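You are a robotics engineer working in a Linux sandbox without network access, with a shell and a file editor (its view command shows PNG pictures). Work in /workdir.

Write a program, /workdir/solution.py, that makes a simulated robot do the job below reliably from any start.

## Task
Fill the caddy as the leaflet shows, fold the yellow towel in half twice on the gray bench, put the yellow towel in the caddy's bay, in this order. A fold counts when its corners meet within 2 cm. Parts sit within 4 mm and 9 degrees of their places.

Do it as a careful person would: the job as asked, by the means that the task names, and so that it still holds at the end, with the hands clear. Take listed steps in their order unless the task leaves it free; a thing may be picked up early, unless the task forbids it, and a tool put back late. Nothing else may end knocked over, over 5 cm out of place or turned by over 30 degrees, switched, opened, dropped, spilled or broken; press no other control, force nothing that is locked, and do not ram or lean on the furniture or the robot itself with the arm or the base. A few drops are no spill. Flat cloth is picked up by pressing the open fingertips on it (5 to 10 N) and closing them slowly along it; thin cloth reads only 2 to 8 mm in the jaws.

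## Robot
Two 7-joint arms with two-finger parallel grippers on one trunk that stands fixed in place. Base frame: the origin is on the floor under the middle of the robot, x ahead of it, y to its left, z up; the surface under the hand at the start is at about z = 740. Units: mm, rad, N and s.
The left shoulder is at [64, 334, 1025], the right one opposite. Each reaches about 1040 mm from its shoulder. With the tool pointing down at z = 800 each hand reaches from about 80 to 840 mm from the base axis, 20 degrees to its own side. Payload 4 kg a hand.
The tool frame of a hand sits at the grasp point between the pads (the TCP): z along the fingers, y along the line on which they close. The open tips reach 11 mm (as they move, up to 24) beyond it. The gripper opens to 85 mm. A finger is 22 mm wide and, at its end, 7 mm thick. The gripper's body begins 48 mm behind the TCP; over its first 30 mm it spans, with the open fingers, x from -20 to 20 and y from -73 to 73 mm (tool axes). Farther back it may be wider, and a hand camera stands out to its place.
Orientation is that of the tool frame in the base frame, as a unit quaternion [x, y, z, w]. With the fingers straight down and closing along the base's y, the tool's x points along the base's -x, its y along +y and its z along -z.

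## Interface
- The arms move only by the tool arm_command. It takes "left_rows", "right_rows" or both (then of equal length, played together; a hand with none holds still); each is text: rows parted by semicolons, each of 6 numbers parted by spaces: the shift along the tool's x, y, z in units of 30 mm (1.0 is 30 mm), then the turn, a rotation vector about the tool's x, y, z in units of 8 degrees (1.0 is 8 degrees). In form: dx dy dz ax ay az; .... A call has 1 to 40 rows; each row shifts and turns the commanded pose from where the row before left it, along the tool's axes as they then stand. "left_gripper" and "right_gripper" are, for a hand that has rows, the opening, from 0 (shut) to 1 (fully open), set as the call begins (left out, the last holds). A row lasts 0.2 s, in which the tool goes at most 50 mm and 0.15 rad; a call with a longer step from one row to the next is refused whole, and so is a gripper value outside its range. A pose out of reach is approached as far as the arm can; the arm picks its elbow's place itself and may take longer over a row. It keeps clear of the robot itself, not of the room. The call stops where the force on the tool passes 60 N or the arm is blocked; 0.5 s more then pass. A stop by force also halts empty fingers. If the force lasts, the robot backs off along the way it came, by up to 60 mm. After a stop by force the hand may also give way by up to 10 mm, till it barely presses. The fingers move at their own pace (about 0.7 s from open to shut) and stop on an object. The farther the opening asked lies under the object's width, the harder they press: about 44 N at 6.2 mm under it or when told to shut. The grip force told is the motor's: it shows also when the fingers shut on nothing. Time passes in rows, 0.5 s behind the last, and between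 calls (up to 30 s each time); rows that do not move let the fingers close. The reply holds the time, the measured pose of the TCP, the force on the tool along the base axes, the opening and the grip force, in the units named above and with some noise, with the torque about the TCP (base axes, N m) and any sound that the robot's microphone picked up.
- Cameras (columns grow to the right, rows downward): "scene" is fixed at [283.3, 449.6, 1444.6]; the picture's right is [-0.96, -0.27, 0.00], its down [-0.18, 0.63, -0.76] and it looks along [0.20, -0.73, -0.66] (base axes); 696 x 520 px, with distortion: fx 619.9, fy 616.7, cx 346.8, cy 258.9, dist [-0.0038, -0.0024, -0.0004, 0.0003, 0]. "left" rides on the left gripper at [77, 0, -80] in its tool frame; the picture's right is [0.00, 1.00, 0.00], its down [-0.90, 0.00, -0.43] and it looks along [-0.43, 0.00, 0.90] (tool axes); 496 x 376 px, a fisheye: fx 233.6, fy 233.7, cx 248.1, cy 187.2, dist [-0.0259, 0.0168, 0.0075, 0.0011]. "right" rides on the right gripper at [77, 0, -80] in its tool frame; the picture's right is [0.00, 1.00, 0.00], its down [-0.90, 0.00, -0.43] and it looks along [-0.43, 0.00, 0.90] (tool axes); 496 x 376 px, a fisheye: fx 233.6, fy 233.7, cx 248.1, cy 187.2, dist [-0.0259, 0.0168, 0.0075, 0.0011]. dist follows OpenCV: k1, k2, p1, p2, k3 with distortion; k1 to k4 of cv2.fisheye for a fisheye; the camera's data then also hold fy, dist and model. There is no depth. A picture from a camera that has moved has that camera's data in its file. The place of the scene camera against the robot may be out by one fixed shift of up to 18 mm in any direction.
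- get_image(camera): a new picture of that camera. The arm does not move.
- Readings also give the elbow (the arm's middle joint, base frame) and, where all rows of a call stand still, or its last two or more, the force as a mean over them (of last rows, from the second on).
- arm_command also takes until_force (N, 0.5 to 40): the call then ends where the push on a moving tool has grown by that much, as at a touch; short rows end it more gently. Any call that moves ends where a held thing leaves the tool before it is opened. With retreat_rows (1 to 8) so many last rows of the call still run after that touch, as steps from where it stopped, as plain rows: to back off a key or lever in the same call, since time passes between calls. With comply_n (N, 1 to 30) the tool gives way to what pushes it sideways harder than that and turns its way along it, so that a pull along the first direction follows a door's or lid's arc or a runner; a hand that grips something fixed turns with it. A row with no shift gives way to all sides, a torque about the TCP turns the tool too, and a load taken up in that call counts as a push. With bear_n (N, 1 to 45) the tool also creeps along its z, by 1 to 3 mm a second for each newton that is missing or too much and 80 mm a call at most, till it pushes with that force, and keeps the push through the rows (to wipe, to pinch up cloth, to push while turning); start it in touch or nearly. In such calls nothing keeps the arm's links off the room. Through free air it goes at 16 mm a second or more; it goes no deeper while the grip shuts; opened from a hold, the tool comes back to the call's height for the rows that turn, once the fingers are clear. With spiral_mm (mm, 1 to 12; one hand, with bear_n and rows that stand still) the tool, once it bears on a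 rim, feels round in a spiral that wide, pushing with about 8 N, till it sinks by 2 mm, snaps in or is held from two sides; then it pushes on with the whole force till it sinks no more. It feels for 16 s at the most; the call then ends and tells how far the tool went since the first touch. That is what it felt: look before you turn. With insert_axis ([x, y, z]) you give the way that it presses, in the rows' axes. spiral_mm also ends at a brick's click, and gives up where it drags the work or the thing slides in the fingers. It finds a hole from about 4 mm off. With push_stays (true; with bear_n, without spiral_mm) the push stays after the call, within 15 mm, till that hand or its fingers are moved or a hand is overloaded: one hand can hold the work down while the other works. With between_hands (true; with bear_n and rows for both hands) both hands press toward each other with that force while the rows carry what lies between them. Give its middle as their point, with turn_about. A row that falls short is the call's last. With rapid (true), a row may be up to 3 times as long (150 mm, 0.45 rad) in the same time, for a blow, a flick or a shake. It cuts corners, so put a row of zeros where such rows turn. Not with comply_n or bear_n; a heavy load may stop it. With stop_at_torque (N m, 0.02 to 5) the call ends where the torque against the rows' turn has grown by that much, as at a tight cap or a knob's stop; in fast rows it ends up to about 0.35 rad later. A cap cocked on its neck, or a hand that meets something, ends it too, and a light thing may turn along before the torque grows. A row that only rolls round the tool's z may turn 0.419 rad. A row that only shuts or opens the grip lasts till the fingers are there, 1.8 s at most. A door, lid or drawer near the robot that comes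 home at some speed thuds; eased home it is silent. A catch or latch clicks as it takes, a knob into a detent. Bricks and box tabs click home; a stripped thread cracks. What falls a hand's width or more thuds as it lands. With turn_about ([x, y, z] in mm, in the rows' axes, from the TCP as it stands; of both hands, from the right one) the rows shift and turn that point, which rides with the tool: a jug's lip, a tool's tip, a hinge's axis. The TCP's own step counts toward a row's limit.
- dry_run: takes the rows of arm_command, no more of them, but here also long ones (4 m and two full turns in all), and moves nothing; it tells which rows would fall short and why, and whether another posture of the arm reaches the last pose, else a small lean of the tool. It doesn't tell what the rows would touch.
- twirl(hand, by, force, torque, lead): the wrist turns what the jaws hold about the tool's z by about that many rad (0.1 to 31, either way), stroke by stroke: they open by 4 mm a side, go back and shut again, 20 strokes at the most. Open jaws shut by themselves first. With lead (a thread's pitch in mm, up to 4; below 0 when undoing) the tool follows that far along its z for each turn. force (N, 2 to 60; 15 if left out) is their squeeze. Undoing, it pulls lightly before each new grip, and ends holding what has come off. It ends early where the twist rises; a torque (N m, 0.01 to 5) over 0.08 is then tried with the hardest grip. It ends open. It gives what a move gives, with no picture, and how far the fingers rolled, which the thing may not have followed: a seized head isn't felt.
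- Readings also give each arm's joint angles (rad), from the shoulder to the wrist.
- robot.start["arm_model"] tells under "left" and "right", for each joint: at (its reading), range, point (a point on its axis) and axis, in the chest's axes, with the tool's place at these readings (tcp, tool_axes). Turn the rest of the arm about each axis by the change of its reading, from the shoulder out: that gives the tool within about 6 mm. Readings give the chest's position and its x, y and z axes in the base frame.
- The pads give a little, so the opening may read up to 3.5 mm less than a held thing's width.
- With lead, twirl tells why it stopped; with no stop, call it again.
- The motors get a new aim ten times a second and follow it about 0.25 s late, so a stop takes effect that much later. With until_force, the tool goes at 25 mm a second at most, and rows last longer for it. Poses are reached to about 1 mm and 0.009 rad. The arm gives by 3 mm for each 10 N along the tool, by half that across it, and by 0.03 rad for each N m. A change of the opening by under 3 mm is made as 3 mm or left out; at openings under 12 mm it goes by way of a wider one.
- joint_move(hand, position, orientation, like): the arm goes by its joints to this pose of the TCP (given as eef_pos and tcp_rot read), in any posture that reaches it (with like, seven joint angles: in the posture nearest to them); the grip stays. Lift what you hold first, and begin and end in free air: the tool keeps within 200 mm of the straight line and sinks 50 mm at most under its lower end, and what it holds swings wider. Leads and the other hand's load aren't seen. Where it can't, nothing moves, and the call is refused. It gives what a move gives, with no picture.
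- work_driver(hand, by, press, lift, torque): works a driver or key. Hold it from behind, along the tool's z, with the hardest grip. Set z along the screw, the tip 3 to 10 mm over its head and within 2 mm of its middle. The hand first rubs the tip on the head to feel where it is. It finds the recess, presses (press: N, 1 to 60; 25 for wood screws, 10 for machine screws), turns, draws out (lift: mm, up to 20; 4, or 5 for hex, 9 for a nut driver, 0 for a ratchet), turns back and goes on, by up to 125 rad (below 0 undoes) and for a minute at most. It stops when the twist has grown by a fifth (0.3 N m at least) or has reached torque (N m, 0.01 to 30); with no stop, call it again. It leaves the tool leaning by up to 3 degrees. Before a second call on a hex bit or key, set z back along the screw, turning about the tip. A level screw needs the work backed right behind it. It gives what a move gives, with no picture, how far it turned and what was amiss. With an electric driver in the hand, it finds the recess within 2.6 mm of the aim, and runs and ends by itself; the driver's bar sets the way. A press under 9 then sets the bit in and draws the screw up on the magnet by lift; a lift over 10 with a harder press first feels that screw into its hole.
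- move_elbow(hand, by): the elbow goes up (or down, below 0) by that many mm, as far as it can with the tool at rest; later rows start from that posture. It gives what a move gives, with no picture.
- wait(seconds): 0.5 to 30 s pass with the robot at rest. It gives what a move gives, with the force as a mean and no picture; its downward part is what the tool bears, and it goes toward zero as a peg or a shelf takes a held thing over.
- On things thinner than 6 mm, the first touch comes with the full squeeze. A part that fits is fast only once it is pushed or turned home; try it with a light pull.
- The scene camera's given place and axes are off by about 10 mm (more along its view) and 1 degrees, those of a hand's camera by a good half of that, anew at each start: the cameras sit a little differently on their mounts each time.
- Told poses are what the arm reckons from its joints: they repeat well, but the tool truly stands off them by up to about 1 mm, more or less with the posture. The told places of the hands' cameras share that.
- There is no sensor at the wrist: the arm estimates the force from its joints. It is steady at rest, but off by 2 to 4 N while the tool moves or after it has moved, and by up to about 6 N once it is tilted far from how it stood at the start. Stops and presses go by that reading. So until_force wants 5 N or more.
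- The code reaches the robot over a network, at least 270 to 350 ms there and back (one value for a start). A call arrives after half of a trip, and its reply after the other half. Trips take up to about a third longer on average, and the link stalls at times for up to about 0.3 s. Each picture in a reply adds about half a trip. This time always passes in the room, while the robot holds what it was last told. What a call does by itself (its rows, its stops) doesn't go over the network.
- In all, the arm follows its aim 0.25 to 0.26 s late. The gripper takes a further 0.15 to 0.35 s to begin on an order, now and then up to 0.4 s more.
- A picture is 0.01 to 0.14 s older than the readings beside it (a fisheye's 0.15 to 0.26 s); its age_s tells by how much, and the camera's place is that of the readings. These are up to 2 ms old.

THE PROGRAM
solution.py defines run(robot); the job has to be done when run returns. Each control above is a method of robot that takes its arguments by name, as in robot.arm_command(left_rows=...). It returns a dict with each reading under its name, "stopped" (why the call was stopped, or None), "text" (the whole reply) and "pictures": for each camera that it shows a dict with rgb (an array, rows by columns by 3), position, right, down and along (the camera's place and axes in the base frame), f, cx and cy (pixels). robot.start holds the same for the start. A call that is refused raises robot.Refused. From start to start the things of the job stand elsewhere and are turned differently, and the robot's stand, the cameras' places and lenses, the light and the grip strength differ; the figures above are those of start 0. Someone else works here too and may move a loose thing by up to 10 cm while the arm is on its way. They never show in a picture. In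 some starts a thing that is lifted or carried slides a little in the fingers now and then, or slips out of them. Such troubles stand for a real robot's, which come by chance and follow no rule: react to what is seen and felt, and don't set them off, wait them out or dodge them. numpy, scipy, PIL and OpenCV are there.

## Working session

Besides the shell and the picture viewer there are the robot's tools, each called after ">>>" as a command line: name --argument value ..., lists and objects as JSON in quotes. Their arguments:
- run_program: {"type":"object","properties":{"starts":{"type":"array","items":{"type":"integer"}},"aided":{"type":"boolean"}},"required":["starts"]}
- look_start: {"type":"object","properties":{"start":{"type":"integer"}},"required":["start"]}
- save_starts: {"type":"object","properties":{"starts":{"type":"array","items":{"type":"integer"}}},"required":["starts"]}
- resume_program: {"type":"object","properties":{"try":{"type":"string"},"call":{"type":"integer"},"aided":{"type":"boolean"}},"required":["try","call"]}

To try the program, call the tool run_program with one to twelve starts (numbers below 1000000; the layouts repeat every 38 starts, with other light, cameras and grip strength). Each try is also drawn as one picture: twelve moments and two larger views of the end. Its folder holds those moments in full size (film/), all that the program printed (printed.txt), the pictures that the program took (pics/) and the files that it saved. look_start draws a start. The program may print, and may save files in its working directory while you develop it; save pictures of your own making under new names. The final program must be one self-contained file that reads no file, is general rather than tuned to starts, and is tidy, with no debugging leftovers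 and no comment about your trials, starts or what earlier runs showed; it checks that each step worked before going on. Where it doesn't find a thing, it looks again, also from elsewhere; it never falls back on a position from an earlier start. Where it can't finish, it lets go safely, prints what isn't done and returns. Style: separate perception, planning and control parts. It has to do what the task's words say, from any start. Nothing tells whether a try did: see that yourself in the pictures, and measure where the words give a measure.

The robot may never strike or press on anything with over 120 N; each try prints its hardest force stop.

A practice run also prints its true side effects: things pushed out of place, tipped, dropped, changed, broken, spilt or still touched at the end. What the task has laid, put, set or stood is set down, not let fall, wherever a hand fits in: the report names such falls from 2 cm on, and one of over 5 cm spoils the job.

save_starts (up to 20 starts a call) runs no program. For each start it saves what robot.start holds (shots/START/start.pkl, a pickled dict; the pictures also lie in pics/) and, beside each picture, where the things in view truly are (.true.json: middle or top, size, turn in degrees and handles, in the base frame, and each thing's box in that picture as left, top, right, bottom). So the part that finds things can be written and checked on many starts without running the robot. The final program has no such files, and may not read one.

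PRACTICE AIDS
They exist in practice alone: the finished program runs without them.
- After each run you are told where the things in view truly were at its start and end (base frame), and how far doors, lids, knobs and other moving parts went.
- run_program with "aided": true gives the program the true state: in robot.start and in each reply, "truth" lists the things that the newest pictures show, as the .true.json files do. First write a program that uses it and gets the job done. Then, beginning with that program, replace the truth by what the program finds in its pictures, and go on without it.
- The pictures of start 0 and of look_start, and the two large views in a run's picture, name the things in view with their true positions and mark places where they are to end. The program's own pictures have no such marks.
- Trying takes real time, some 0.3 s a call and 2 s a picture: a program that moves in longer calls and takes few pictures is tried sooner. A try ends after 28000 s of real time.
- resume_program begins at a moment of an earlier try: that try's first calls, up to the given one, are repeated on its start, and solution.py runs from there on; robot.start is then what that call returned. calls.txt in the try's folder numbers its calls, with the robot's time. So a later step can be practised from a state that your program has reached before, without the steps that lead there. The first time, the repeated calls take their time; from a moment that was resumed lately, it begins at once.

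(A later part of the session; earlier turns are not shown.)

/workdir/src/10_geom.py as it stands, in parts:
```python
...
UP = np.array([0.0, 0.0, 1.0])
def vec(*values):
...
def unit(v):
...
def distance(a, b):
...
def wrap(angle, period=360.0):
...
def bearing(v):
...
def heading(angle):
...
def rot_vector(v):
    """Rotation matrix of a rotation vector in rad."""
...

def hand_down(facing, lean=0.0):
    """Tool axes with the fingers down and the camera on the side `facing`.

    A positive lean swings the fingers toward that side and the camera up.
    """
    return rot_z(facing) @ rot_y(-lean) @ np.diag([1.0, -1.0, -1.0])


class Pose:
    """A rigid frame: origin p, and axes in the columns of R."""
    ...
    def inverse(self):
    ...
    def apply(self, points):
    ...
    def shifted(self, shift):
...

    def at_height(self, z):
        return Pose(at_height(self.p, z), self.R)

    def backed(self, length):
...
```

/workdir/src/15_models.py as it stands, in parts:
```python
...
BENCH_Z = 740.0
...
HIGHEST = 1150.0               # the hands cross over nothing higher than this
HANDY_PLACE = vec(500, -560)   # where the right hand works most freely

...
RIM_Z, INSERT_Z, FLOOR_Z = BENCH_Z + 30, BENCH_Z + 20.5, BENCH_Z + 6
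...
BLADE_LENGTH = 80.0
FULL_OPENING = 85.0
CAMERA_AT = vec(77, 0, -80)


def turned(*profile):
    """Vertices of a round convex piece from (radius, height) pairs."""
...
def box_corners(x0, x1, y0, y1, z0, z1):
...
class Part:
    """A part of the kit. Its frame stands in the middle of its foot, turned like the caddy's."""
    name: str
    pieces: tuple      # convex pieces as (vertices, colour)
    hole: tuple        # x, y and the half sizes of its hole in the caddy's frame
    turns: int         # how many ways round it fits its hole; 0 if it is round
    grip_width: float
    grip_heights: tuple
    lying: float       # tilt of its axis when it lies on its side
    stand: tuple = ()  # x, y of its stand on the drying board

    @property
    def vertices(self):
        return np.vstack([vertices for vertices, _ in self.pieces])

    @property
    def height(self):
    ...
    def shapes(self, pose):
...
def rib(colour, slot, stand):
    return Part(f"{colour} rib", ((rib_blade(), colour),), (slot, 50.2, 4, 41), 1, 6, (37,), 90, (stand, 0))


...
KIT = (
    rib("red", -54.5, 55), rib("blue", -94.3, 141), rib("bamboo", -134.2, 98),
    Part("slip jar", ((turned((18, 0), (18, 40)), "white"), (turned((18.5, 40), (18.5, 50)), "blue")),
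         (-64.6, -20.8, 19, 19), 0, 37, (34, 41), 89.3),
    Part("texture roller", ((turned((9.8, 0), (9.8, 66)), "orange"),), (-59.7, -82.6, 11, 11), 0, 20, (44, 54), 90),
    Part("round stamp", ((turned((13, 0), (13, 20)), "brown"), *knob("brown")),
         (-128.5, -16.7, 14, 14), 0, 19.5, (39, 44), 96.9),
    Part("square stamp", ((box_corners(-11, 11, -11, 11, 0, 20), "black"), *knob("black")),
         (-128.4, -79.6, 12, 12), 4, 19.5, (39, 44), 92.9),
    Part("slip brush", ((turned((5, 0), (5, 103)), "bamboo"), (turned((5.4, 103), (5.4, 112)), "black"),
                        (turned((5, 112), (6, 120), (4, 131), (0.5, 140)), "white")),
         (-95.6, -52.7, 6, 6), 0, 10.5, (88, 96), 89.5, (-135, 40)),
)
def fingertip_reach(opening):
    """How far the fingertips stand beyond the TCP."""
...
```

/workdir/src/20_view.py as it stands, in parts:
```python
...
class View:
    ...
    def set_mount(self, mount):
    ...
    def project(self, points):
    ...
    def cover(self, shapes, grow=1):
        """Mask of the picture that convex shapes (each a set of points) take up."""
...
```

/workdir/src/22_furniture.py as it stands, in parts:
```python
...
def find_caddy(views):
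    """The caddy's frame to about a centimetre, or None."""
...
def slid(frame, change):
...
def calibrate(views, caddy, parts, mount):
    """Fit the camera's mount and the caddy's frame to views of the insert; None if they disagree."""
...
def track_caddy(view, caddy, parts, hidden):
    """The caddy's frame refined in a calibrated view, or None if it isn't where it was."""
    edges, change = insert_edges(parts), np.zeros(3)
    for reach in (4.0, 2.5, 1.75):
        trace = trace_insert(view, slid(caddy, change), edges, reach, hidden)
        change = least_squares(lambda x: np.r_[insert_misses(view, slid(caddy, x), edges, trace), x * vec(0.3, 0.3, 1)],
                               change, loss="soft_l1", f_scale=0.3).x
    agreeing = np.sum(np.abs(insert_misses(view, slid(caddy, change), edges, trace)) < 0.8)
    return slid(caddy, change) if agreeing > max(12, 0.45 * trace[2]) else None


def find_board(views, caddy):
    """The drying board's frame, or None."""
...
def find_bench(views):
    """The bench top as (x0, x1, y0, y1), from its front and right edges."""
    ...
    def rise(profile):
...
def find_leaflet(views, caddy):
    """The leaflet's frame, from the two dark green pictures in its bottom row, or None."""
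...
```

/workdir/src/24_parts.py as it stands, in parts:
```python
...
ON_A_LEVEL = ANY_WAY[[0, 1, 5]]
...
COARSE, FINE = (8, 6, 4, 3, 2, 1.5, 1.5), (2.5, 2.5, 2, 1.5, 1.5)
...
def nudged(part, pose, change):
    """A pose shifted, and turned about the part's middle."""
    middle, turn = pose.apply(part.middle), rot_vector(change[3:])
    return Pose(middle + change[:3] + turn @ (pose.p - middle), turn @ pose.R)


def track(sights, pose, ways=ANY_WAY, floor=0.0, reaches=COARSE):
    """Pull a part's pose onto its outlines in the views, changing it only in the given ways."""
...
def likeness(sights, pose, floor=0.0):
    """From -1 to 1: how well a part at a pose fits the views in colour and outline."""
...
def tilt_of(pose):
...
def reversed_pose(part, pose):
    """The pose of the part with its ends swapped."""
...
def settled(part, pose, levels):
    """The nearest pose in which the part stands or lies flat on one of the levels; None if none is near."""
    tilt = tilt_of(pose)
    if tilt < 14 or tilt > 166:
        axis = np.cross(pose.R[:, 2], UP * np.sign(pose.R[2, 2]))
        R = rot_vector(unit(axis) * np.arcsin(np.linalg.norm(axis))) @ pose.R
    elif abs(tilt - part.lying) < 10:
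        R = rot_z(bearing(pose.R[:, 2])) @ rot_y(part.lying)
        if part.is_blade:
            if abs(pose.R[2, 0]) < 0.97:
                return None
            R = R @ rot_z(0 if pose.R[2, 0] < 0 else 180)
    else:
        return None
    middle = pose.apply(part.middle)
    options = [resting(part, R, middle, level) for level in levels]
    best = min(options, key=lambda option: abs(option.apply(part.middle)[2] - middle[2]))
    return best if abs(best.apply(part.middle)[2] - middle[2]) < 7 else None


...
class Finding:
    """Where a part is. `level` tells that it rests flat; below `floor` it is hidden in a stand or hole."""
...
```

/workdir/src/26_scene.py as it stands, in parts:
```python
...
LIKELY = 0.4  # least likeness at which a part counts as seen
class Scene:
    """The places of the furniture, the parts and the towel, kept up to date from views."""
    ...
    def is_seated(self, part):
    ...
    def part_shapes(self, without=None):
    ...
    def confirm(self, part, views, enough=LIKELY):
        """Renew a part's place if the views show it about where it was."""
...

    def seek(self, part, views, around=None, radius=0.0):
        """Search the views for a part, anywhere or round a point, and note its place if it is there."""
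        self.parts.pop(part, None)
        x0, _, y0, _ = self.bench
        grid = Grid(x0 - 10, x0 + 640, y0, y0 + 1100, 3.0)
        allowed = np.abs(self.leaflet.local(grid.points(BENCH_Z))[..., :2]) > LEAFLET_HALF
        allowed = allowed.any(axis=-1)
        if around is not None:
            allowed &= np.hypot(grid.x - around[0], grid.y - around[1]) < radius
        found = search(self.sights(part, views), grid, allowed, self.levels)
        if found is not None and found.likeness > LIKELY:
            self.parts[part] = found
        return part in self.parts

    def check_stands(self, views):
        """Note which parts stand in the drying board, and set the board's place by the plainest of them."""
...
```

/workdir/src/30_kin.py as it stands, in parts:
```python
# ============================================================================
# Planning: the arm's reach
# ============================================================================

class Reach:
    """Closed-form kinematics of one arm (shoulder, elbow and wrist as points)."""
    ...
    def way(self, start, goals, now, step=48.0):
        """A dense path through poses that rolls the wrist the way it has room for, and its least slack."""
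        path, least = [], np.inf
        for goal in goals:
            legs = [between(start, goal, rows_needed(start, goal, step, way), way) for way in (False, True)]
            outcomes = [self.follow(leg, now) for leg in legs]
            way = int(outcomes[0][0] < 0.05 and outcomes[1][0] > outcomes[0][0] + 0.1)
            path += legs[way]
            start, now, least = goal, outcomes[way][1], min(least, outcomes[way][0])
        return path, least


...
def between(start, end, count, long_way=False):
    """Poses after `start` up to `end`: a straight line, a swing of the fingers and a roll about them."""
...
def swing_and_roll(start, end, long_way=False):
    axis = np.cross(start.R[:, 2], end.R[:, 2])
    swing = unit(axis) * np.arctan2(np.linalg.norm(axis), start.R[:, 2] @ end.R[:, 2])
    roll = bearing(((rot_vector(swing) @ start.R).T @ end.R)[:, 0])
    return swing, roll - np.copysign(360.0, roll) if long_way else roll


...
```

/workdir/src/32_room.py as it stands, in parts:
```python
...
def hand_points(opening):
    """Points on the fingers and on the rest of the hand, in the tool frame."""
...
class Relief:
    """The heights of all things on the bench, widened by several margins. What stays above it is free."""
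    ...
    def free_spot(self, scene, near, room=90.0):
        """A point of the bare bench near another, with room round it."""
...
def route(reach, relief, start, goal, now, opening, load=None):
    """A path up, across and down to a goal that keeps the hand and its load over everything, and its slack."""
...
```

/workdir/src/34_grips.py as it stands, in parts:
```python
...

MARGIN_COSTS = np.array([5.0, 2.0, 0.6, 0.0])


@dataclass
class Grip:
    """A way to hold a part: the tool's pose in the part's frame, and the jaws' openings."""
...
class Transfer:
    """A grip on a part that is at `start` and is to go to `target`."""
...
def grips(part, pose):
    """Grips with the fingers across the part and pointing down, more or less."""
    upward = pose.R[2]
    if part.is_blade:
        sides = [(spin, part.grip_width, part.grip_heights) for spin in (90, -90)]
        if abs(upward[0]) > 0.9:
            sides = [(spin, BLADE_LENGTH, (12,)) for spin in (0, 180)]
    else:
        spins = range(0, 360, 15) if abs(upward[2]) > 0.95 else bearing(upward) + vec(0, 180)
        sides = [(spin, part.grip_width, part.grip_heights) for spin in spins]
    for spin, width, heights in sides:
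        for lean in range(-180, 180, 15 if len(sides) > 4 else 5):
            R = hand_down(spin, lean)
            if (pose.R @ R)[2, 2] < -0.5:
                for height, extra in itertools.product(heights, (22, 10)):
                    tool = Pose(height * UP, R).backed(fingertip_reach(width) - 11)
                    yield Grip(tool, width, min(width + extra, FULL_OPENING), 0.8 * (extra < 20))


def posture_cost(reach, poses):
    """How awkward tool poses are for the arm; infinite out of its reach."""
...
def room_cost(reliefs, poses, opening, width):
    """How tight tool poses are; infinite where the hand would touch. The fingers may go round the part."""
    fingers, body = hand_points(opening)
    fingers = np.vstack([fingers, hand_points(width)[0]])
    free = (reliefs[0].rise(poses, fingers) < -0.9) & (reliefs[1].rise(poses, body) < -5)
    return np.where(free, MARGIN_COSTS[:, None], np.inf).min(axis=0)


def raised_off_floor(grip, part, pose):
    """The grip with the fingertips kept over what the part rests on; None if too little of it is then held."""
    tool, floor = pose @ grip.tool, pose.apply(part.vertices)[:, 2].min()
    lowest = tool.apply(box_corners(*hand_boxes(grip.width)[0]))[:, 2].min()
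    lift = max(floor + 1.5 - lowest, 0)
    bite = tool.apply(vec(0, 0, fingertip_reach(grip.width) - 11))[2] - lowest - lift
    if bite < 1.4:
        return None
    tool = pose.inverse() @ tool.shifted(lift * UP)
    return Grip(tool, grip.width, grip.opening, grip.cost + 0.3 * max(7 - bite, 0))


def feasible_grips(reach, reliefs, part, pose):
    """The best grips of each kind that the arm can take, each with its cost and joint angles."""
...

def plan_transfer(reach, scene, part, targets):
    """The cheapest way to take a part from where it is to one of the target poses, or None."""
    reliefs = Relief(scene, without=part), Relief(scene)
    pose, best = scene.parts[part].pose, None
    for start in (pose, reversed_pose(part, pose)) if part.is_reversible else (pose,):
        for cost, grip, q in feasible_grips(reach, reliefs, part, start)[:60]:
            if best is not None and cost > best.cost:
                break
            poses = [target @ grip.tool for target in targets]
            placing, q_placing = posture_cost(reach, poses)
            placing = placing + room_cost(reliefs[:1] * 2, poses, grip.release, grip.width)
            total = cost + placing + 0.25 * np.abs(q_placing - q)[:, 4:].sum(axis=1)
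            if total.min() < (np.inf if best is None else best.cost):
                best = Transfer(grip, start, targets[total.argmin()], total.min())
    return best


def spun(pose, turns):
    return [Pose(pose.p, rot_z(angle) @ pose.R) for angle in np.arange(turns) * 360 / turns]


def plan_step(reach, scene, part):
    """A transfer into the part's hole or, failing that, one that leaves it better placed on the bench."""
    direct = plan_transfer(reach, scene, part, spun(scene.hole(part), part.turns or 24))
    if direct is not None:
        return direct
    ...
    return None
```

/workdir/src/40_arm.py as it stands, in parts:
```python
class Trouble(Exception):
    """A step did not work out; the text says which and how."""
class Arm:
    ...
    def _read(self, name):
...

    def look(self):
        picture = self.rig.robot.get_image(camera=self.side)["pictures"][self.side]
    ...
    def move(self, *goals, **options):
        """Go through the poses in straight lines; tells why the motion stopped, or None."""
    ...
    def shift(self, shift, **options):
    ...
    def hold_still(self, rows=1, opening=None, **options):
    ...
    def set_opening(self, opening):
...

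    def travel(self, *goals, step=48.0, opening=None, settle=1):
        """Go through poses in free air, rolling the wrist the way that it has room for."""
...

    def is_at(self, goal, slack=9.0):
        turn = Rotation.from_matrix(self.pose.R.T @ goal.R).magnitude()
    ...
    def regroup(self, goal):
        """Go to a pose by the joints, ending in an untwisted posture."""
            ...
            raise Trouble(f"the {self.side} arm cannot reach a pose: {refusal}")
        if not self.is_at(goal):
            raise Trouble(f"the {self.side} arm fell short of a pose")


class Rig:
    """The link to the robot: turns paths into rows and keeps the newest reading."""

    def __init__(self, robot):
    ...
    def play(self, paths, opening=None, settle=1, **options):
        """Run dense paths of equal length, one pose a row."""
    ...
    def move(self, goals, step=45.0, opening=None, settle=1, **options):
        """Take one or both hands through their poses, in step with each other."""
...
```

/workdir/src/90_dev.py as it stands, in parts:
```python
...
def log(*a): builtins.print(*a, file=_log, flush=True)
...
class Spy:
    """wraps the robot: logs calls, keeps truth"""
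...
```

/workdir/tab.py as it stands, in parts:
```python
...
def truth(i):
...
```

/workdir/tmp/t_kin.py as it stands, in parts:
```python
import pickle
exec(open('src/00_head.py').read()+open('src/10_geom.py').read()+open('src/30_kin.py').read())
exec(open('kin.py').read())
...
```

```bash
cd /workdir; python3 - <<'E'
s=open('src/15_models.py').read()
s=s.replace("""    grip_width: float
    grip_heights: tuple
""","""    holds: tuple       # heights at which the pads may hold it, and its width there; the best first
""")
s=s.replace("1, 6, (37,), 90,","1, ((37, 6),), 90,")
s=s.replace("0, 37, (34, 41), 89.3)","0, ((34, 37), (41, 37), (15, 36)), 89.3)")
s=s.replace("""(-59.7, -82.6, 11, 11), 0, 20, (44, 54), 90)""","""
         (-59.7, -82.6, 11, 11), 0, ((44, 20), (54, 20), (33, 20)), 90)""").replace('"orange"),), \n','"orange"),),\n')
s=s.replace("0, 19.5, (39, 50)","XX").replace("0, 19.5, (39, 44)","0, ((39, 20), (44, 20), (10, 26))").replace("4, 19.5, (39, 44)","4, ((39, 20), (44, 20), (10, 22))")
s=s.replace("0, 10.5, (88, 96)","0, ((88, 11), (96, 11), (60, 11), (25, 11))")
s=s.replace("CAMERA_AT = vec(77, 0, -80)\n","CAMERA_AT = vec(77, 0, -80)\nCAMERA_AIM = unit(vec(-0.3, 0, 0.95))  # a line of sight well clear of the fingers\n")
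open('src/15_models.py','w').write(s)

s=open('src/10_geom.py').read()
s=s.replace('''def hand_down(''','''def swing_between(a, b):
    """The shortest rotation vector that turns one unit vector into another."""
    axis = np.cross(a, b)
    return unit(axis) * np.arctan2(np.linalg.norm(axis), a @ b)


def hand_down(''')
s=s.replace('''    def at_height(self, z):''','''    def turned(self, R, about):
        return Pose(about + R @ (self.p - about), R @ self.R)

    def at_height(self, z):''')
open('src/10_geom.py','w').write(s)

s=open('src/30_kin.py').read()
s=s.replace('''    axis = np.cross(start.R[:, 2], end.R[:, 2])
    swing = unit(axis) * np.arctan2(np.linalg.norm(axis), start.R[:, 2] @ end.R[:, 2])
''','''    swing = swing_between(start.R[:, 2], end.R[:, 2])
''')
s=s.replace("            path += legs[way]\n","            path += legs[way] + [goal]\n")
open('src/30_kin.py','w').write(s)

s=open('src/24_parts.py').read()
s=s.replace('''        axis = np.cross(pose.R[:, 2], UP * np.sign(pose.R[2, 2]))
        R = rot_vector(unit(axis) * np.arcsin(np.linalg.norm(axis))) @ pose.R
''','''        R = rot_vector(swing_between(pose.R[:, 2], UP * np.sign(pose.R[2, 2]))) @ pose.R
''')
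s=s.replace('''    middle, turn = pose.apply(part.middle), rot_vector(change[3:])
    return Pose(middle + change[:3] + turn @ (pose.p - middle), turn @ pose.R)
''','''    return pose.turned(rot_vector(change[3:]), pose.apply(part.middle)).shifted(change[:3])


def turning_ways(part, pose, point, turns):
    """Ways to change a pose by these rotation vectors about a point."""
    return np.c_[np.cross(turns, pose.apply(part.middle) - point), turns]
''')
open('src/24_parts.py','w').write(s)

s=open('src/22_furniture.py').read()
s=s.replace('''    """The caddy's frame refined in a calibrated view, or None if it isn't where it was."""''','''    """The caddy's frame refined in a calibrated view; None if the view shows that it isn't there."""''')
s=s.replace('''    return slid(caddy, change) if agreeing > max(12, 0.45 * trace[2]) else None''','''    if trace[2] < 25:
        return caddy
    return slid(caddy, change) if agreeing > 0.45 * trace[2] else None''')
open('src/22_furniture.py','w').write(s)

s=open('src/26_scene.py').read()
s=s.replace('''    def seek(self''','''    def confirm_in_hole(self, part, views):
        """Note a part as standing in its hole, leaning as the views show, if they show it there."""
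        hole = self.hole(part)
        sights = self.sights(part, views, hole.apply(part.middle))
        ways = np.vstack([0.05 * ON_A_LEVEL, turning_ways(part, hole, hole.p + 7 * UP, 0.05 * np.eye(3)[:2])])
        pose = track(sights, hole, ways, INSERT_Z, (5, 4, 3) + FINE)
        self.parts[part] = Finding(pose, likeness(sights, pose, INSERT_Z), False, INSERT_Z)
        return self.parts[part].likeness > LIKELY - 0.1 * (part.mark == "bamboo") and self.is_seated(part)

    def confirm_caddy(self, view, held=()):
        """Renew the caddy's place from a view, past the shapes of a held thing; False if it is gone from there."""
        if view.camera.p[2] < INSERT_Z + 70:
            return True
        seated = [part for part in KIT if self.is_seated(part)]
        hidden = view.cover(self.part_shapes() + list(held), 7)
        caddy = track_caddy(view, self.caddy, [part for part in KIT if part not in seated], hidden)
        if caddy is not None:
            self.move_caddy(caddy)
        return caddy is not None

    def move_caddy(self, caddy):
        for part in filter(self.is_seated, KIT):
            self.parts[part].pose = caddy @ self.caddy.inverse() @ self.parts[part].pose
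        self.caddy = caddy

    def held_pose(self, part, view, expected):
        """The pose of a held part in the tool frame: as expected, unless the view shows that it has slid."""
        tool = view.tool
        pose, sights = tool @ expected, self.sights(part, [view], tool.p)
        slides = np.c_[4 * tool.R.T[[0, 2]], np.zeros((2, 3))]
        pads = tool.apply(vec(0, 0, 12))
        turns = [0.12 * tool.R[:, 1]] + [0.08 * pose.R[:, 2]] * (part.turns == 4)
        ways = np.vstack([slides, turning_ways(part, pose, pads, np.array(turns))])
        best, score = pose, likeness(sights, pose) + 0.1
        for start in [pose] + [pose.turned(rot_vector(turn * tool.R[:, 1]), pads) for turn in (-0.3, 0.3)]:
            seen = track(sights, start, ways)
            vertices = part.vertices
            drift = np.abs(view.project(seen.apply(vertices)) - view.project(pose.apply(vertices))).max()
            if drift > 2.5 and likeness(sights, seen) > score:
                best, score = seen, likeness(sights, seen)
        return tool.inverse() @ best

    def seek(self''')
open('src/26_scene.py','w').write(s)

s=open('src/34_grips.py').read()
s=s.replace('''        sides = [(spin, part.grip_width, part.grip_heights) for spin in (90, -90)]
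        if abs(upward[0]) > 0.9:
            sides = [(spin, BLADE_LENGTH, (12,)) for spin in (0, 180)]
    else:
        spins = range(0, 360, 15) if abs(upward[2]) > 0.95 else bearing(upward) + vec(0, 180)
        sides = [(spin, part.grip_width, part.grip_heights) for spin in spins]
    for spin, width, heights in sides:
        for lean in range(-180, 180, 15 if len(sides) > 4 else 5):
            R = hand_down(spin, lean)
            if (pose.R @ R)[2, 2] < -0.5:
                for height, extra in itertools.product(heights, (22, 10)):
                    tool = Pose(height * UP, R).backed(fingertip_reach(width) - 11)
                    yield Grip(tool, width, min(width + extra, FULL_OPENING), 0.8 * (extra < 20))
''','''        spins, holds = ((0, 180), ((12, BLADE_LENGTH),)) if abs(upward[0]) > 0.9 else ((90, -90), part.holds)
    else:
        spins, holds = range(0, 360, 15) if abs(upward[2]) > 0.95 else bearing(upward) + vec(0, 180), part.holds
    for spin, lean in itertools.product(spins, range(-180, 180, 15 if len(spins) > 2 else 5)):
        R = hand_down(spin, lean)
        if (pose.R @ R)[2, 2] < -0.5:
            for (rank, (height, width)), extra in itertools.product(enumerate(holds), (22, 10)):
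                tool = Pose(height * UP, R).backed(fingertip_reach(width) - PAD_DEPTH)
                yield Grip(tool, width, min(width + extra, FULL_OPENING), 0.8 * (extra < 20) + 0.2 * rank ** 2)
''')
s=s.replace("fingertip_reach(grip.width) - 11","fingertip_reach(grip.width) - PAD_DEPTH")
s=s.replace("MARGIN_COSTS = np.array([5.0, 2.0, 0.6, 0.0])\n","MARGIN_COSTS = np.array([5.0, 2.0, 0.6, 0.0])\nPAD_DEPTH = 11.0  # how far from the fingertips the pads meet a part\n")
s=s.replace("rise(poses, body) < -5","rise(poses, body) < -8")
a=s.index('def plan_transfer'); b=s.index('def spun')
s=s[:a]+'''def best_target(reach, relief, grip, targets, now):
    """The target pose of a gripped part that the arm reaches best from joint angles `now`, and its cost."""
    poses = [target @ grip.tool for target in targets]
    cost, q = posture_cost(reach, poses)
    cost = cost + room_cost((relief, relief), poses, grip.release, grip.width) + 0.25 * np.abs(q - now)[:, 4:].sum(axis=1)
    return targets[cost.argmin()], cost.min()


def plan_transfer(reach, scene, part, targets):
    """The cheapest way to take a part from where it is to one of the target poses, or None."""
    reliefs = Relief(scene, without=part), Relief(scene)
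    pose, best = scene.parts[part].pose, Transfer(None, None, None, np.inf)
    for start in (pose, reversed_pose(part, pose)) if part.is_reversible else (pose,):
        for cost, grip, q in feasible_grips(reach, reliefs, part, start)[:150]:
            if cost < best.cost:
                target, placing = best_target(reach, reliefs[0], grip, targets, q)
                if cost + placing < best.cost:
                    best = Transfer(grip, start, target, cost + placing)
    return best if best.grip else None


def centred(part, held, grip):
    """A part's pose in the tool frame once the closing pads have centred and squared it."""
    closing, axis = vec(0, 1, 0), held.R[:, 2]
    across = held.R @ grip.tool.R[:, 1] if part.is_blade else unit(closing - axis * (axis @ closing))
    pads = held.apply(grip.tool.apply(vec(0, 0, 12)))
    return held.turned(rot_vector(swing_between(across, closing)), pads).shifted(-pads[1] * closing)


def vantage(reach, relief, point, camera, now, facing=None):
    """A tool pose with the camera at or near a place from which it sees a point well, or None."""
    inward = unit(at_height(reach.shoulder - camera, 0))
    poses, costs = [], []
    for pull, turn, lean in itertools.product((0, 60, 130, 220), range(-180, 180, 15), range(0, 61, 10)):
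        R, place = hand_down(turn, lean), camera + pull * inward
        aim = np.degrees(np.arccos(np.clip(R @ CAMERA_AIM @ unit(point - place), -1, 1)))
        if aim < 24:
            poses.append(Pose(place - R @ CAMERA_AT, R))
            costs.append(pull / 30 + (aim / 16) ** 2 + (0 if facing is None else abs(wrap(turn - facing)) / 15))
    cost, q = posture_cost(reach, poses)
    cost = cost + costs + 0.3 * np.abs(q - now)[:, 4:].sum(axis=1)
    cost[relief.rise(poses, np.vstack(hand_points(FULL_OPENING)))[-1] > -20] = np.inf
    return poses[cost.argmin()] if np.isfinite(cost.min()) else None


'''+s[b:]
s=s.replace('''def plan_step(reach, scene, part):''','''def hole_poses(scene, part):
    return spun(scene.hole(part), part.turns or 24)


def plan_step(reach, scene, part):''').replace("spun(scene.hole(part), part.turns or 24))\n    if direct","hole_poses(scene, part))\n    if direct")
open('src/34_grips.py','w').write(s)

s=open('src/40_arm.py').read()
s='''# ============================================================================
# Control: the arms
# ============================================================================

'''+s
a=s.index('    def travel('); b=s.index('    def is_at(')
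s=s[:a]+'''    def go(self, goal, relief, opening=None, load=None):
        """Go to a pose over everything in the relief, with the points of a load in the tool frame."""
        wide = max(self.width, opening or 0)
        path, slack = route(self.reach, relief, self.pose, goal, self.joints, wide, load)
        if slack > -0.05:
            self.run(path, opening)
        if not self.is_at(goal):
            self.run(between(self.pose, self.pose.at_height(max(self.pose.p[2], SAFE_Z)), 7), opening)
            self.regroup(goal.at_height(max(goal.p[2], SAFE_Z)))
            self.move(goal)
            if not self.is_at(goal):
                raise Trouble(f"the {self.side} arm fell short of a pose")

    def run(self, path, opening=None):
        stopped = self.rig.play({self: path}, opening)
        if stopped:
            raise Trouble(f"the {self.side} arm was stopped on its way: {stopped}")

    def look_at(self, point, camera, relief, facing=None):
        """A view of a point from about a place, or None if the arm can't get one."""
        pose = vantage(self.reach, relief, point, camera, self.joints, facing)
        if pose is None:
            return None
        self.go(pose, relief)
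        return self.look()

    def trim(self, goal):
        """Take out what the arm has left of the way to a pose."""
        for _ in range(3):
            if distance(self.pose.p, goal.p) < 0.4:
                return
            self.move(goal, step=4)

'''+s[b:]
s=s.replace('''        if not self.is_at(goal):
            raise Trouble(f"the {self.side} arm fell short of a pose")


class Rig''','''

class Rig''')
open('src/40_arm.py','w').write(s)
s=open('src/15_models.py').read()
s=s.replace("HANDY_PLACE =","SAFE_Z = 1060.0                # at this height a hand may swing freely\nHANDY_PLACE =")
open('src/15_models.py','w').write(s)
E
cat > src/42_survey.py <<'E'
# ============================================================================
# Control: looking round
# ============================================================================

PARKED = {"left": Pose([400, 330, 1090], hand_down(-20)), "right": Pose([400, -560, 1090], hand_down(10))}
SURVEY = ((380, -650, 0), (660, -650, 15), (660, -350, 25), (380, -350, 0))
SECOND_SURVEY = ((640, -150, 30), (300, -150, 10), (300, -500, 10), (560, -480, 20))


def sweep(arm, stations):
    """Views from high over the bench, before anything is known about it."""
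    views = []
    for x, y, lean in stations:
        R = hand_down(10, lean)
        goal = Pose(vec(x, y, 1130) - R @ CAMERA_AT, R)
        arm.run(arm.reach.way(arm.pose, [goal], arm.joints)[0])
        if not arm.is_at(goal):
            arm.regroup(goal)
        views.append(arm.look())
    return views


def rise_and_park(arm):
    goals = [arm.pose.at_height(max(arm.pose.p[2], SAFE_Z)), PARKED[arm.side]]
    arm.run(arm.reach.way(arm.pose, goals, arm.joints)[0])
    if not arm.is_at(goals[-1]):
        arm.regroup(goals[-1])


def survey(rig):
    """Find the furniture, calibrate the right camera on the caddy's insert and find the parts."""
    arm, views = rig.right, []
    rise_and_park(rig.left)
    for stations in (SURVEY, SECOND_SURVEY):
        views += sweep(arm, stations)
        caddy = find_caddy(views)
        furniture = caddy and (find_board(views, caddy), find_leaflet(views, caddy))
        if furniture and all(furniture):
            break
    else:
        raise Trouble("the caddy, the drying board or the leaflet was not found")
    scene = Scene(find_bench(views), caddy, *furniture)
    calibrate_camera(arm, scene)
    for view in views:
        view.set_mount(arm.mount)
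    scene.bench, scene.board = find_bench(views), find_board(views, scene.caddy) or scene.board
    scene.check_stands(views)
    for part in KIT:
        if part not in scene.parts and not scene.seek(part, views):
            comb_bench(arm, scene, part, views)
    return scene


def calibrate_camera(arm, scene):
    """Find how the camera sits on its mount, and with it the caddy's exact place."""
    insert, relief = scene.caddy.apply(vec(-95, 0, 20)), Relief(scene)
    for turn in (0, 20):
        stations = ((0, vec(20, 0, 330)), (-70, vec(0, -110, 250)), (0, vec(90, 0, 250)), (70, vec(0, 110, 250)))
        views = [arm.look_at(insert, insert + offset, relief, facing + turn) for facing, offset in stations]
        fit = calibrate([view for view in views if view], scene.caddy, KIT, arm.mount)
        if fit is not None:
            arm.mount, scene.caddy = fit
            return
    raise Trouble(f"the {arm.side} camera could not be set by the caddy's insert")


def comb_bench(arm, scene, part, views=None):
    """Look over the bench place by place till a part is found."""
    x0, _, y0, _ = scene.bench
    views = [] if views is None else views
    for dx, dy in ((40, 450), (40, 220), (250, 220), (440, 220), (440, 470), (250, 450), (250, 700), (40, 700), (250, 930)):
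        point = vec(x0 + dx, y0 + dy, BENCH_Z)
        view = arm.look_at(point, point + 330 * UP, Relief(scene))
        if view is not None:
            views.append(view)
            if scene.seek(part, views[-6:]) and inspect(arm, scene, part, scene.parts[part].pose.apply(part.middle)):
                return
    raise Trouble(f"the {part.name} was not found")


def inspect(arm, scene, part, point, radius=60.0):
    """Look for a part round a point from three sides."""
    point, relief = at_height(point, BENCH_Z + 15), Relief(scene)
    height = 220 + 0.5 * radius
    offsets = [0.4 * height * heading(angle) + height * UP for angle in (180, -60, 60)]
    views = [arm.look_at(point, point + offset, relief) for offset in offsets]
    views = [view for view in views if view]
    return len(views) > 1 and scene.seek(part, views, point, radius)


E
cat > src/44_pack.py <<'E'
# ============================================================================
# Control: filling the caddy
# ============================================================================

class Packer:
    """Takes the parts to their holes, one by one."""

    def __init__(self, arm, scene):
        self.arm, self.scene = arm, scene

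    def fill(self):
        for part in KIT:
            for _ in range(8):
                if self.scene.is_seated(part):
                    break
                self.advance(part)
            else:
                raise Trouble(f"the {part.name} could not be set in its hole")

    def advance(self, part):
        """Move a part once, and find out where that has left it."""
        found = self.scene.parts[part]
        if tilt_of(found.pose) > 5 and not inspect(self.arm, self.scene, part, found.pose.apply(part.middle)):
            self.find_again(part, found.pose.p)
        plan = plan_step(self.arm.reach, self.scene, part)
        if plan is None:
            raise Trouble(f"there is no way to take hold of the {part.name}")
        try:
            held = self.pick(part, plan)
            self.put(part, plan, held)
        except Trouble as trouble:
            print(f"{part.name}: {trouble}")
            last = self.arm.pose.p
            self.let_go(part)
            self.find_again(part, last)

    def find_again(self, part, near):
        if not inspect(self.arm, self.scene, part, near, 170):
            comb_bench(self.arm, self.scene, part)

    def let_go(self, part):
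        """Open the jaws, after setting down whatever is still in them, and rise."""
        arm = self.arm
        if part not in self.scene.parts and arm.holds():
            relief = Relief(self.scene)
            spot = relief.free_spot(self.scene, HANDY_PLACE)
            arm.go(Pose(spot + (part.height + 30) * UP, arm.pose.R), relief, load=box_corners(-40, 40, -10, 10, 0, 110))
            arm.move(arm.pose.at_height(BENCH_Z), until_force=8)
        arm.set_opening(min(arm.width + 20, FULL_OPENING))
        arm.shift(80 * UP, step=25)

    def sighted(self, part, plan):
        """Look at a part that is about to be gripped, and keep the plan on it."""
        before = self.scene.parts[part].pose
        if not self.scene.confirm(part, [self.arm.look()], LIKELY - 0.1 * (part.mark == "bamboo")):
            raise Trouble("it is not where it was")
        plan.start = self.scene.parts[part].pose @ before.inverse() @ plan.start
        return plan.start @ plan.grip.tool

    def pick(self, part, plan):
        """Grip a part; tells its pose in the tool frame."""
        arm, grip = self.arm, plan.grip
        arm.go((plan.start @ grip.tool).shifted(70 * UP), Relief(self.scene), grip.opening)
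        grasp = self.sighted(part, plan)
        if arm.move(grasp.shifted(45 * UP), grasp, until_force=12):
            raise Trouble("the fingers met something")
        arm.trim(self.sighted(part, plan))
        held = centred(part, arm.pose.inverse() @ plan.start, grip)
        arm.set_opening(0)
        if abs(arm.width - grip.width) > 3.5:
            raise Trouble("the jaws did not close on it")
        del self.scene.parts[part]
        return held

    def put(self, part, plan, held):
        """Carry a held part to its target, set it down there and check it."""
        arm, scene = self.arm, self.scene
        in_hole = distance(plan.target.p, scene.hole(part).p) < 1
        target = scene.caddy.inverse() @ plan.target
        arm.shift(25 * UP, step=12, settle=0)
        for _ in range(3):
            place = scene.caddy @ target @ held.inverse()
            arm.go(place.shifted(32 * UP), Relief(scene), load=held.apply(part.vertices))
            view = arm.look()
            if not arm.holds():
                raise Trouble("it slipped from the fingers")
            held = scene.held_pose(part, view, held)
            if in_hole and not scene.confirm_caddy(view, part.shapes(arm.pose @ held)):
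                raise Trouble("the caddy is not where it was")
            if distance((scene.caddy @ target @ held.inverse()).p, place.p) < 8:
                break
        place = scene.caddy @ target @ held.inverse()
        self.lower(place, INSERT_Z - FLOOR_Z if in_hole else 0.0)
        arm.set_opening(plan.grip.release)
        scene.parts[part] = Finding(arm.pose @ held, 0.0, True)
        arm.shift(85 * UP, step=20)
        view = arm.look()
        if not (scene.confirm_in_hole(part, [view]) if in_hole else self.stands_at(part, plan.target, view)):
            raise Trouble("it is not as it was set down")

    def stands_at(self, part, pose, view):
        self.scene.parts[part] = Finding(pose, 0.0, True)
        return self.scene.confirm(part, [view])

    def lower(self, place, depth):
        """Lower a held part till it stands, feeling for the hole if it lands on the rim."""
        arm = self.arm
        entry = place.shifted((depth + 4) * UP)
        arm.move(entry, step=8)
        arm.trim(entry)
        arm.move(place.shifted(-4 * UP), until_force=8)
        if depth and arm.pose.p[2] - place.p[2] > 3:
            down = (-UP @ arm.pose.R).tolist()
            arm.hold_still(2, bear_n=12, spiral_mm=5, insert_axis=down)
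            if arm.pose.p[2] - place.p[2] > 5:
                arm.shift(25 * UP, step=10)
                raise Trouble("it did not go into its hole")


E
python3 - <<'E'
s=open('/workdir/src/40_arm.py').read()
s=s.replace('''    def look(self):''','''    def holds(self):
        return self.width > 1.0 and self._read("finger_force") > 5

    def look(self):''')
open('/workdir/src/40_arm.py','w').write(s)
E
cat > exp/fill.py <<'E'
def wrapm(cls, name, after):
    f = getattr(cls, name)
    def g(self, *a, **k):
        r = f(self, *a, **k); after(self, r, *a, **k); return r
    setattr(cls, name, g)
def hook(spy):
    def err(part, pose):
        t = spy.truth.get(part.name)
        return f"err{pose.apply(part.middle) - t['centre']} tilt {tilt_of(pose):.1f}/{t['tilt']}" + (f" yaw {wrap(pose.yaw - t['yaw'] - 90, 90):.1f}" if part.turns else '') if t else ''
    def found(tag):
        def after(sc, r, part, *a, **k):
            f = sc.parts.get(part); log('>', tag, part.name, r, f and f'{f.likeness:.2f} ' + err(part, f.pose))
        return after
    for n in ('confirm', 'confirm_in_hole', 'seek'): wrapm(Scene, n, found(n))
    wrapm(Scene, 'held_pose', lambda sc, r, part, view, exp: log('> held', 'slid' if distance(r.p, exp.p) > 0.01 else 'same', r.p - exp.p, f'L{likeness(sc.sights(part, [view], view.tool.p), view.tool @ r):.2f}', err(part, view.tool @ r)))
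    def cad(sc, r, *a):
        t = spy.truth['green caddy']; log('> caddy', r, np.round(sc.caddy.p[:2], 2).tolist(), f'{sc.caddy.yaw:.2f}', t['centre'], t['yaw'] + 90)
    wrapm(Scene, 'confirm_caddy', cad)
    f = Packer.lower
    def lower(self, place, depth):
        log('> place', place.p)
        try: f(self, place, depth)
        finally: log('> lowered', self.arm.pose.p - place.p)
    Packer.lower = lower
    g = Packer.pick
    def pick(self, part, plan):
        fl = lambda P: f"{wrap(bearing(P.R[:,1])+90):.0f}/{np.degrees(np.arcsin(P.R[2,0])):.0f}"
        log('>> PLAN', part.name, f'{plan.cost:.1f}', (plan.start @ plan.grip.tool).p, fl(plan.start @ plan.grip.tool), '->', (plan.target @ plan.grip.tool).p, fl(plan.target @ plan.grip.tool), plan.grip.opening)
        return g(self, part, plan)
    Packer.pick = pick
def print(*a): log('!!', *a); builtins.print(*a)
def run(robot):
    spy = Spy(robot); rig = Rig(spy); hook(spy)
    try:
        scene = survey(rig); log('> mount', rig.right.mount.round(2).tolist())
        Packer(rig.right, scene).fill()
    except Trouble as t: print('FAILED', t)
    rise_and_park(rig.right)
E
./build.sh fill; python3 tmp/t9.py 26 18 30 9
```

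```text
1869 solution.py
26 3.4s square stamp [ 675. -380.] T93 0.9    8/3> -30/3 ASIDE
18 3.1s round stamp [ 617. -696.] T97 0.4  269/3> 270/3 ASIDE
30 3.5s square stamp [ 613. -528.] T93 4.1   95/-38> -30/55 ASIDE
9 3.0s slip jar [ 525. -648.] T89 9.1    4/-24> 115/65 | texture roller [ 344. -392.] T90 7.8   -3/-30>  40/60
```

>>> run_program --starts '[11,0,26,9]' --aided true

```text
start 11: the program ran to its end; ended at 127 s after 50 calls; force stops 0; side effects: none; picture: runs/015_start11/film.png
truly, at the start (base frame, mm): green caddy middle [601.0, -213.0, 755.0], turned -93.0 degrees; bamboo rib middle [643.0, -480.0, 776.0], turned -90.0 degrees; blue rib middle [686.0, -480.0, 776.0], turned -90.0 degrees; red rib middle [600.0, -480.0, 776.0], turned -90.0 degrees; slip jar middle [349.0, -350.0, 765.0], turned -151.0 degrees; texture roller middle [519.0, -612.0, 773.0], turned -160.0 degrees; round stamp middle [597.0, -619.0, 766.0], turned -36.0 degrees; square stamp middle [494.0, -481.0, 775.0], turned 172.0 degrees; slip brush middle [410.0, -440.0, 819.0], turned -90.0 degrees; yellow towel middle [555.0, 72.0, 759.0], its own corners [[497.0, 51.0, 741.0], [473.0, 141.0, 761.0], [602.0, 75.0, 741.0], [609.0, -24.0, 741.0]], 26% lying open; gray bench top [735.0, -170.0, 740.0], turned -90.0 degrees; caddy's bay top [656.0, -215.0, 746.0], turned -93.0 degrees; drying board middle [545.0, -480.0, 754.0], turned -90.0 degrees
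truly, at the end (base frame, mm): green caddy middle [601.0, -213.0, 755.0], turned -93.0 degrees; bamboo rib middle [643.0, -480.0, 776.0], turned -90.0 degrees; blue rib middle [686.0, -480.0, 776.0], turned -90.0 degrees; red rib middle [600.0, -480.0, 776.0], turned -90.0 degrees; slip jar middle [349.0, -350.0, 765.0], turned -151.0 degrees; texture roller middle [519.0, -612.0, 773.0], turned -160.0 degrees; round stamp middle [597.0, -619.0, 766.0], turned -36.0 degrees; square stamp middle [494.0, -481.0, 775.0], turned 172.0 degrees; slip brush middle [410.0, -440.0, 819.0], turned -90.0 degrees; yellow towel middle [555.0, 72.0, 759.0], its own corners [[497.0, 51.0, 741.0], [473.0, 141.0, 761.0], [602.0, 75.0, 741.0], [609.0, -24.0, 741.0]], 26% lying open; gray bench top [735.0, -170.0, 740.0], turned -90.0 degrees; caddy's bay top [656.0, -215.0, 746.0], turned -93.0 degrees; drying board middle [545.0, -480.0, 754.0], turned -90.0 degrees
FAILED the square stamp was not found

start 0: the program ran to its end; ended at 229 s after 70 calls; force stops 0; side effects: none; picture: runs/015_start0/film.png
truly, at the start (base frame, mm): green caddy middle [531.0, -200.0, 755.0], turned -89.0 degrees; bamboo rib middle [602.0, -442.0, 776.0], turned -92.0 degrees; blue rib middle [645.0, -443.0, 776.0], turned -92.0 degrees; red rib middle [559.0, -440.0, 776.0], turned -92.0 degrees; slip jar middle [326.0, -307.0, 765.0], turned -103.0 degrees; texture roller middle [591.0, -332.0, 765.0], turned 53.0 degrees; round stamp middle [414.0, -411.0, 775.0], turned -64.0 degrees; square stamp middle [420.0, -358.0, 775.0], turned -173.0 degrees; slip brush middle [371.0, -392.0, 819.0], turned -92.0 degrees; yellow towel middle [590.0, 35.0, 759.0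], its own corners [[549.0, 31.0, 741.0], [504.0, 102.0, 760.0], [660.0, 35.0, 741.0], [636.0, -60.0, 741.0]], 27% lying open; gray bench top [685.0, -120.0, 740.0], turned -90.0 degrees; caddy's bay top [586.0, -199.0, 746.0], turned -89.0 degrees; drying board middle [504.0, -437.0, 754.0], turned -92.0 degrees
truly, at the end (base frame, mm): green caddy middle [531.0, -200.0, 755.0], turned -89.0 degrees; bamboo rib middle [602.0, -442.0, 776.0], turned -92.0 degrees; blue rib middle [645.0, -443.0, 776.0], turned -92.0 degrees; red rib middle [559.0, -440.0, 776.0], turned -92.0 degrees; slip jar middle [326.0, -307.0, 765.0], turned -103.0 degrees; texture roller middle [591.0, -332.0, 765.0], turned 53.0 degrees; round stamp middle [414.0, -411.0, 775.0], turned -64.0 degrees; square stamp middle [420.0, -358.0, 775.0], turned -173.0 degrees; slip brush middle [371.0, -392.0, 819.0], turned -92.0 degrees; yellow towel middle [590.0, 35.0, 759.0], its own corners [[549.0, 31.0, 741.0], [504.0, 102.0, 760.0], [660.0, 35.0, 741.0], [636.0, -60.0, 741.0]], 27% lying open; gray bench top [685.0, -120.0, 740.0], turned -90.0 degrees; caddy's bay top [586.0, -199.0, 746.0], turned -89.0 degrees; drying board middle [504.0, -437.0, 754.0], turned -92.0 degrees
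FAILED the slip brush was not found

start 26: the program ran to its end; ended at 750 s after 320 calls; force stops 0; side effects: none; picture: runs/015_start26/film.png
truly, at the start (base frame, mm): green caddy middle [486.0, -245.0, 755.0], turned -100.0 degrees; bamboo rib middle [583.0, -525.0, 776.0], turned -89.0 degrees; blue rib middle [626.0, -525.0, 776.0], turned -89.0 degrees; red rib middle [540.0, -526.0, 776.0], turned -89.0 degrees; slip jar middle [345.0, -688.0, 765.0], turned -81.0 degrees; texture roller middle [478.0, -640.0, 773.0], turned -114.0 degrees; round stamp middle [506.0, -720.0, 766.0], turned 131.0 degrees; square stamp middle [649.0, -384.0, 751.0], turned -172.0 degrees; slip brush middle [350.0, -489.0, 819.0], turned -89.0 degrees; yellow towel middle [494.0, -75.0, 764.0], its own corners [[465.0, -58.0, 741.0], [440.0, -6.0, 767.0], [536.0, -45.0, 742.0], [529.0, -178.0, 774.0]], 21% lying open; gray bench top [685.0, -220.0, 740.0], turned -90.0 degrees; caddy's bay top [540.0, -254.0, 746.0], turned -100.0 degrees; drying board middle [485.0, -527.0, 754.0], turned -89.0 degrees
truly, at the end (base frame, mm): green caddy middle [480.0, -237.0, 755.0], turned -101.0 degrees; bamboo rib middle [358.0, -159.0, 784.0], turned -101.0 degrees; blue rib middle [397.0, -166.0, 784.0], turned -101.0 degrees; red rib middle [436.0, -177.0, 781.0], turned -101.0 degrees; slip jar middle [413.0, -246.0, 771.0], turned -1.0 degrees; texture roller middle [405.0, -308.0, 779.0], turned -69.0 degrees; round stamp middle [351.0, -230.0, 772.0], turned -156.0 degrees; square stamp middle [488.0, -721.0, 751.0], turned 30.0 degrees; slip brush middle [350.0, -489.0, 819.0], turned -89.0 degrees; yellow towel middle [494.0, -74.0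, 763.0], its own corners [[464.0, -58.0, 741.0], [442.0, -2.0, 765.0], [535.0, -38.0, 743.0], [530.0, -174.0, 773.0]], 21% lying open; gray bench top [685.0, -220.0, 740.0], turned -90.0 degrees; caddy's bay top [534.0, -248.0, 746.0], turned -101.0 degrees; drying board middle [486.0, -527.0, 754.0], turned -89.0 degrees
red rib: it is not as it was set down
red rib: the caddy is not where it was
square stamp: the right arm cannot reach a pose: it found no way there; nothing moved
square stamp: the right arm cannot reach a pose: it found no way there; nothing moved
square stamp: the right arm cannot reach a pose: it found no way there; nothing moved
square stamp: the right arm cannot reach a pose: it found no way there; nothing moved
square stamp: the right arm cannot reach a pose: it found no way there; nothing moved
square stamp: the right arm cannot reach a pose: it found no way there; nothing moved
square stamp: the right arm cannot reach a pose: it found no way there; nothing moved
FAILED the square stamp could not be set in its hole

start 9: the program ran to its end; ended at 180 s after 56 calls; force stops 0; side effects: none; picture: runs/015_start9/film.png
truly, at the start (base frame, mm): green caddy middle [516.0, -207.0, 755.0], turned -80.0 degrees; bamboo rib middle [606.0, -515.0, 776.0], turned -91.0 degrees; blue rib middle [649.0, -516.0, 776.0], turned -91.0 degrees; red rib middle [563.0, -515.0, 776.0], turned -91.0 degrees; slip jar middle [550.0, -646.0, 758.0], turned 4.0 degrees; texture roller middle [377.0, -394.0, 750.0], turned -3.0 degrees; round stamp middle [425.0, -748.0, 766.0], turned -22.0 degrees; square stamp middle [434.0, -556.0, 775.0], turned 45.0 degrees; slip brush middle [374.0, -471.0, 819.0], turned -91.0 degrees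; yellow towel middle [600.0, -42.0, 764.0], its own corners [[554.0, -84.0, 741.0], [513.0, -1.0, 757.0], [659.0, -23.0, 741.0], [675.0, -113.0, 746.0]], 23% lying open; gray bench top [685.0, -220.0, 740.0], turned -90.0 degrees; caddy's bay top [570.0, -197.0, 746.0], turned -80.0 degrees; drying board middle [508.0, -514.0, 754.0], turned -91.0 degrees; throwing kit leaflet middle [875.0, -238.0, 873.0], turned -84.0 degrees
truly, at the end (base frame, mm): green caddy middle [516.0, -207.0, 755.0], turned -80.0 degrees; bamboo rib middle [606.0, -515.0, 776.0], turned -91.0 degrees; blue rib middle [649.0, -516.0, 776.0], turned -91.0 degrees; red rib middle [563.0, -515.0, 776.0], turned -91.0 degrees; slip jar middle [550.0, -646.0, 758.0], turned 4.0 degrees; texture roller middle [377.0, -394.0, 750.0], turned -3.0 degrees; round stamp middle [425.0, -748.0, 766.0], turned -22.0 degrees; square stamp middle [434.0, -556.0, 775.0], turned 45.0 degrees; slip brush middle [374.0, -471.0, 819.0], turned -91.0 degrees; yellow towel middle [600.0, -42.0, 764.0], its own corners [[554.0, -84.0, 741.0], [513.0, -1.0, 757.0], [659.0, -23.0, 741.0], [675.0, -113.0, 746.0]], 23% lying open; gray bench top [685.0, -220.0, 740.0], turned -90.0 degrees; caddy's bay top [570.0, -197.0, 746.0], turned -80.0 degrees; drying board middle [508.0, -514.0, 754.0], turned -91.0 degrees
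FAILED the slip brush was not found
```

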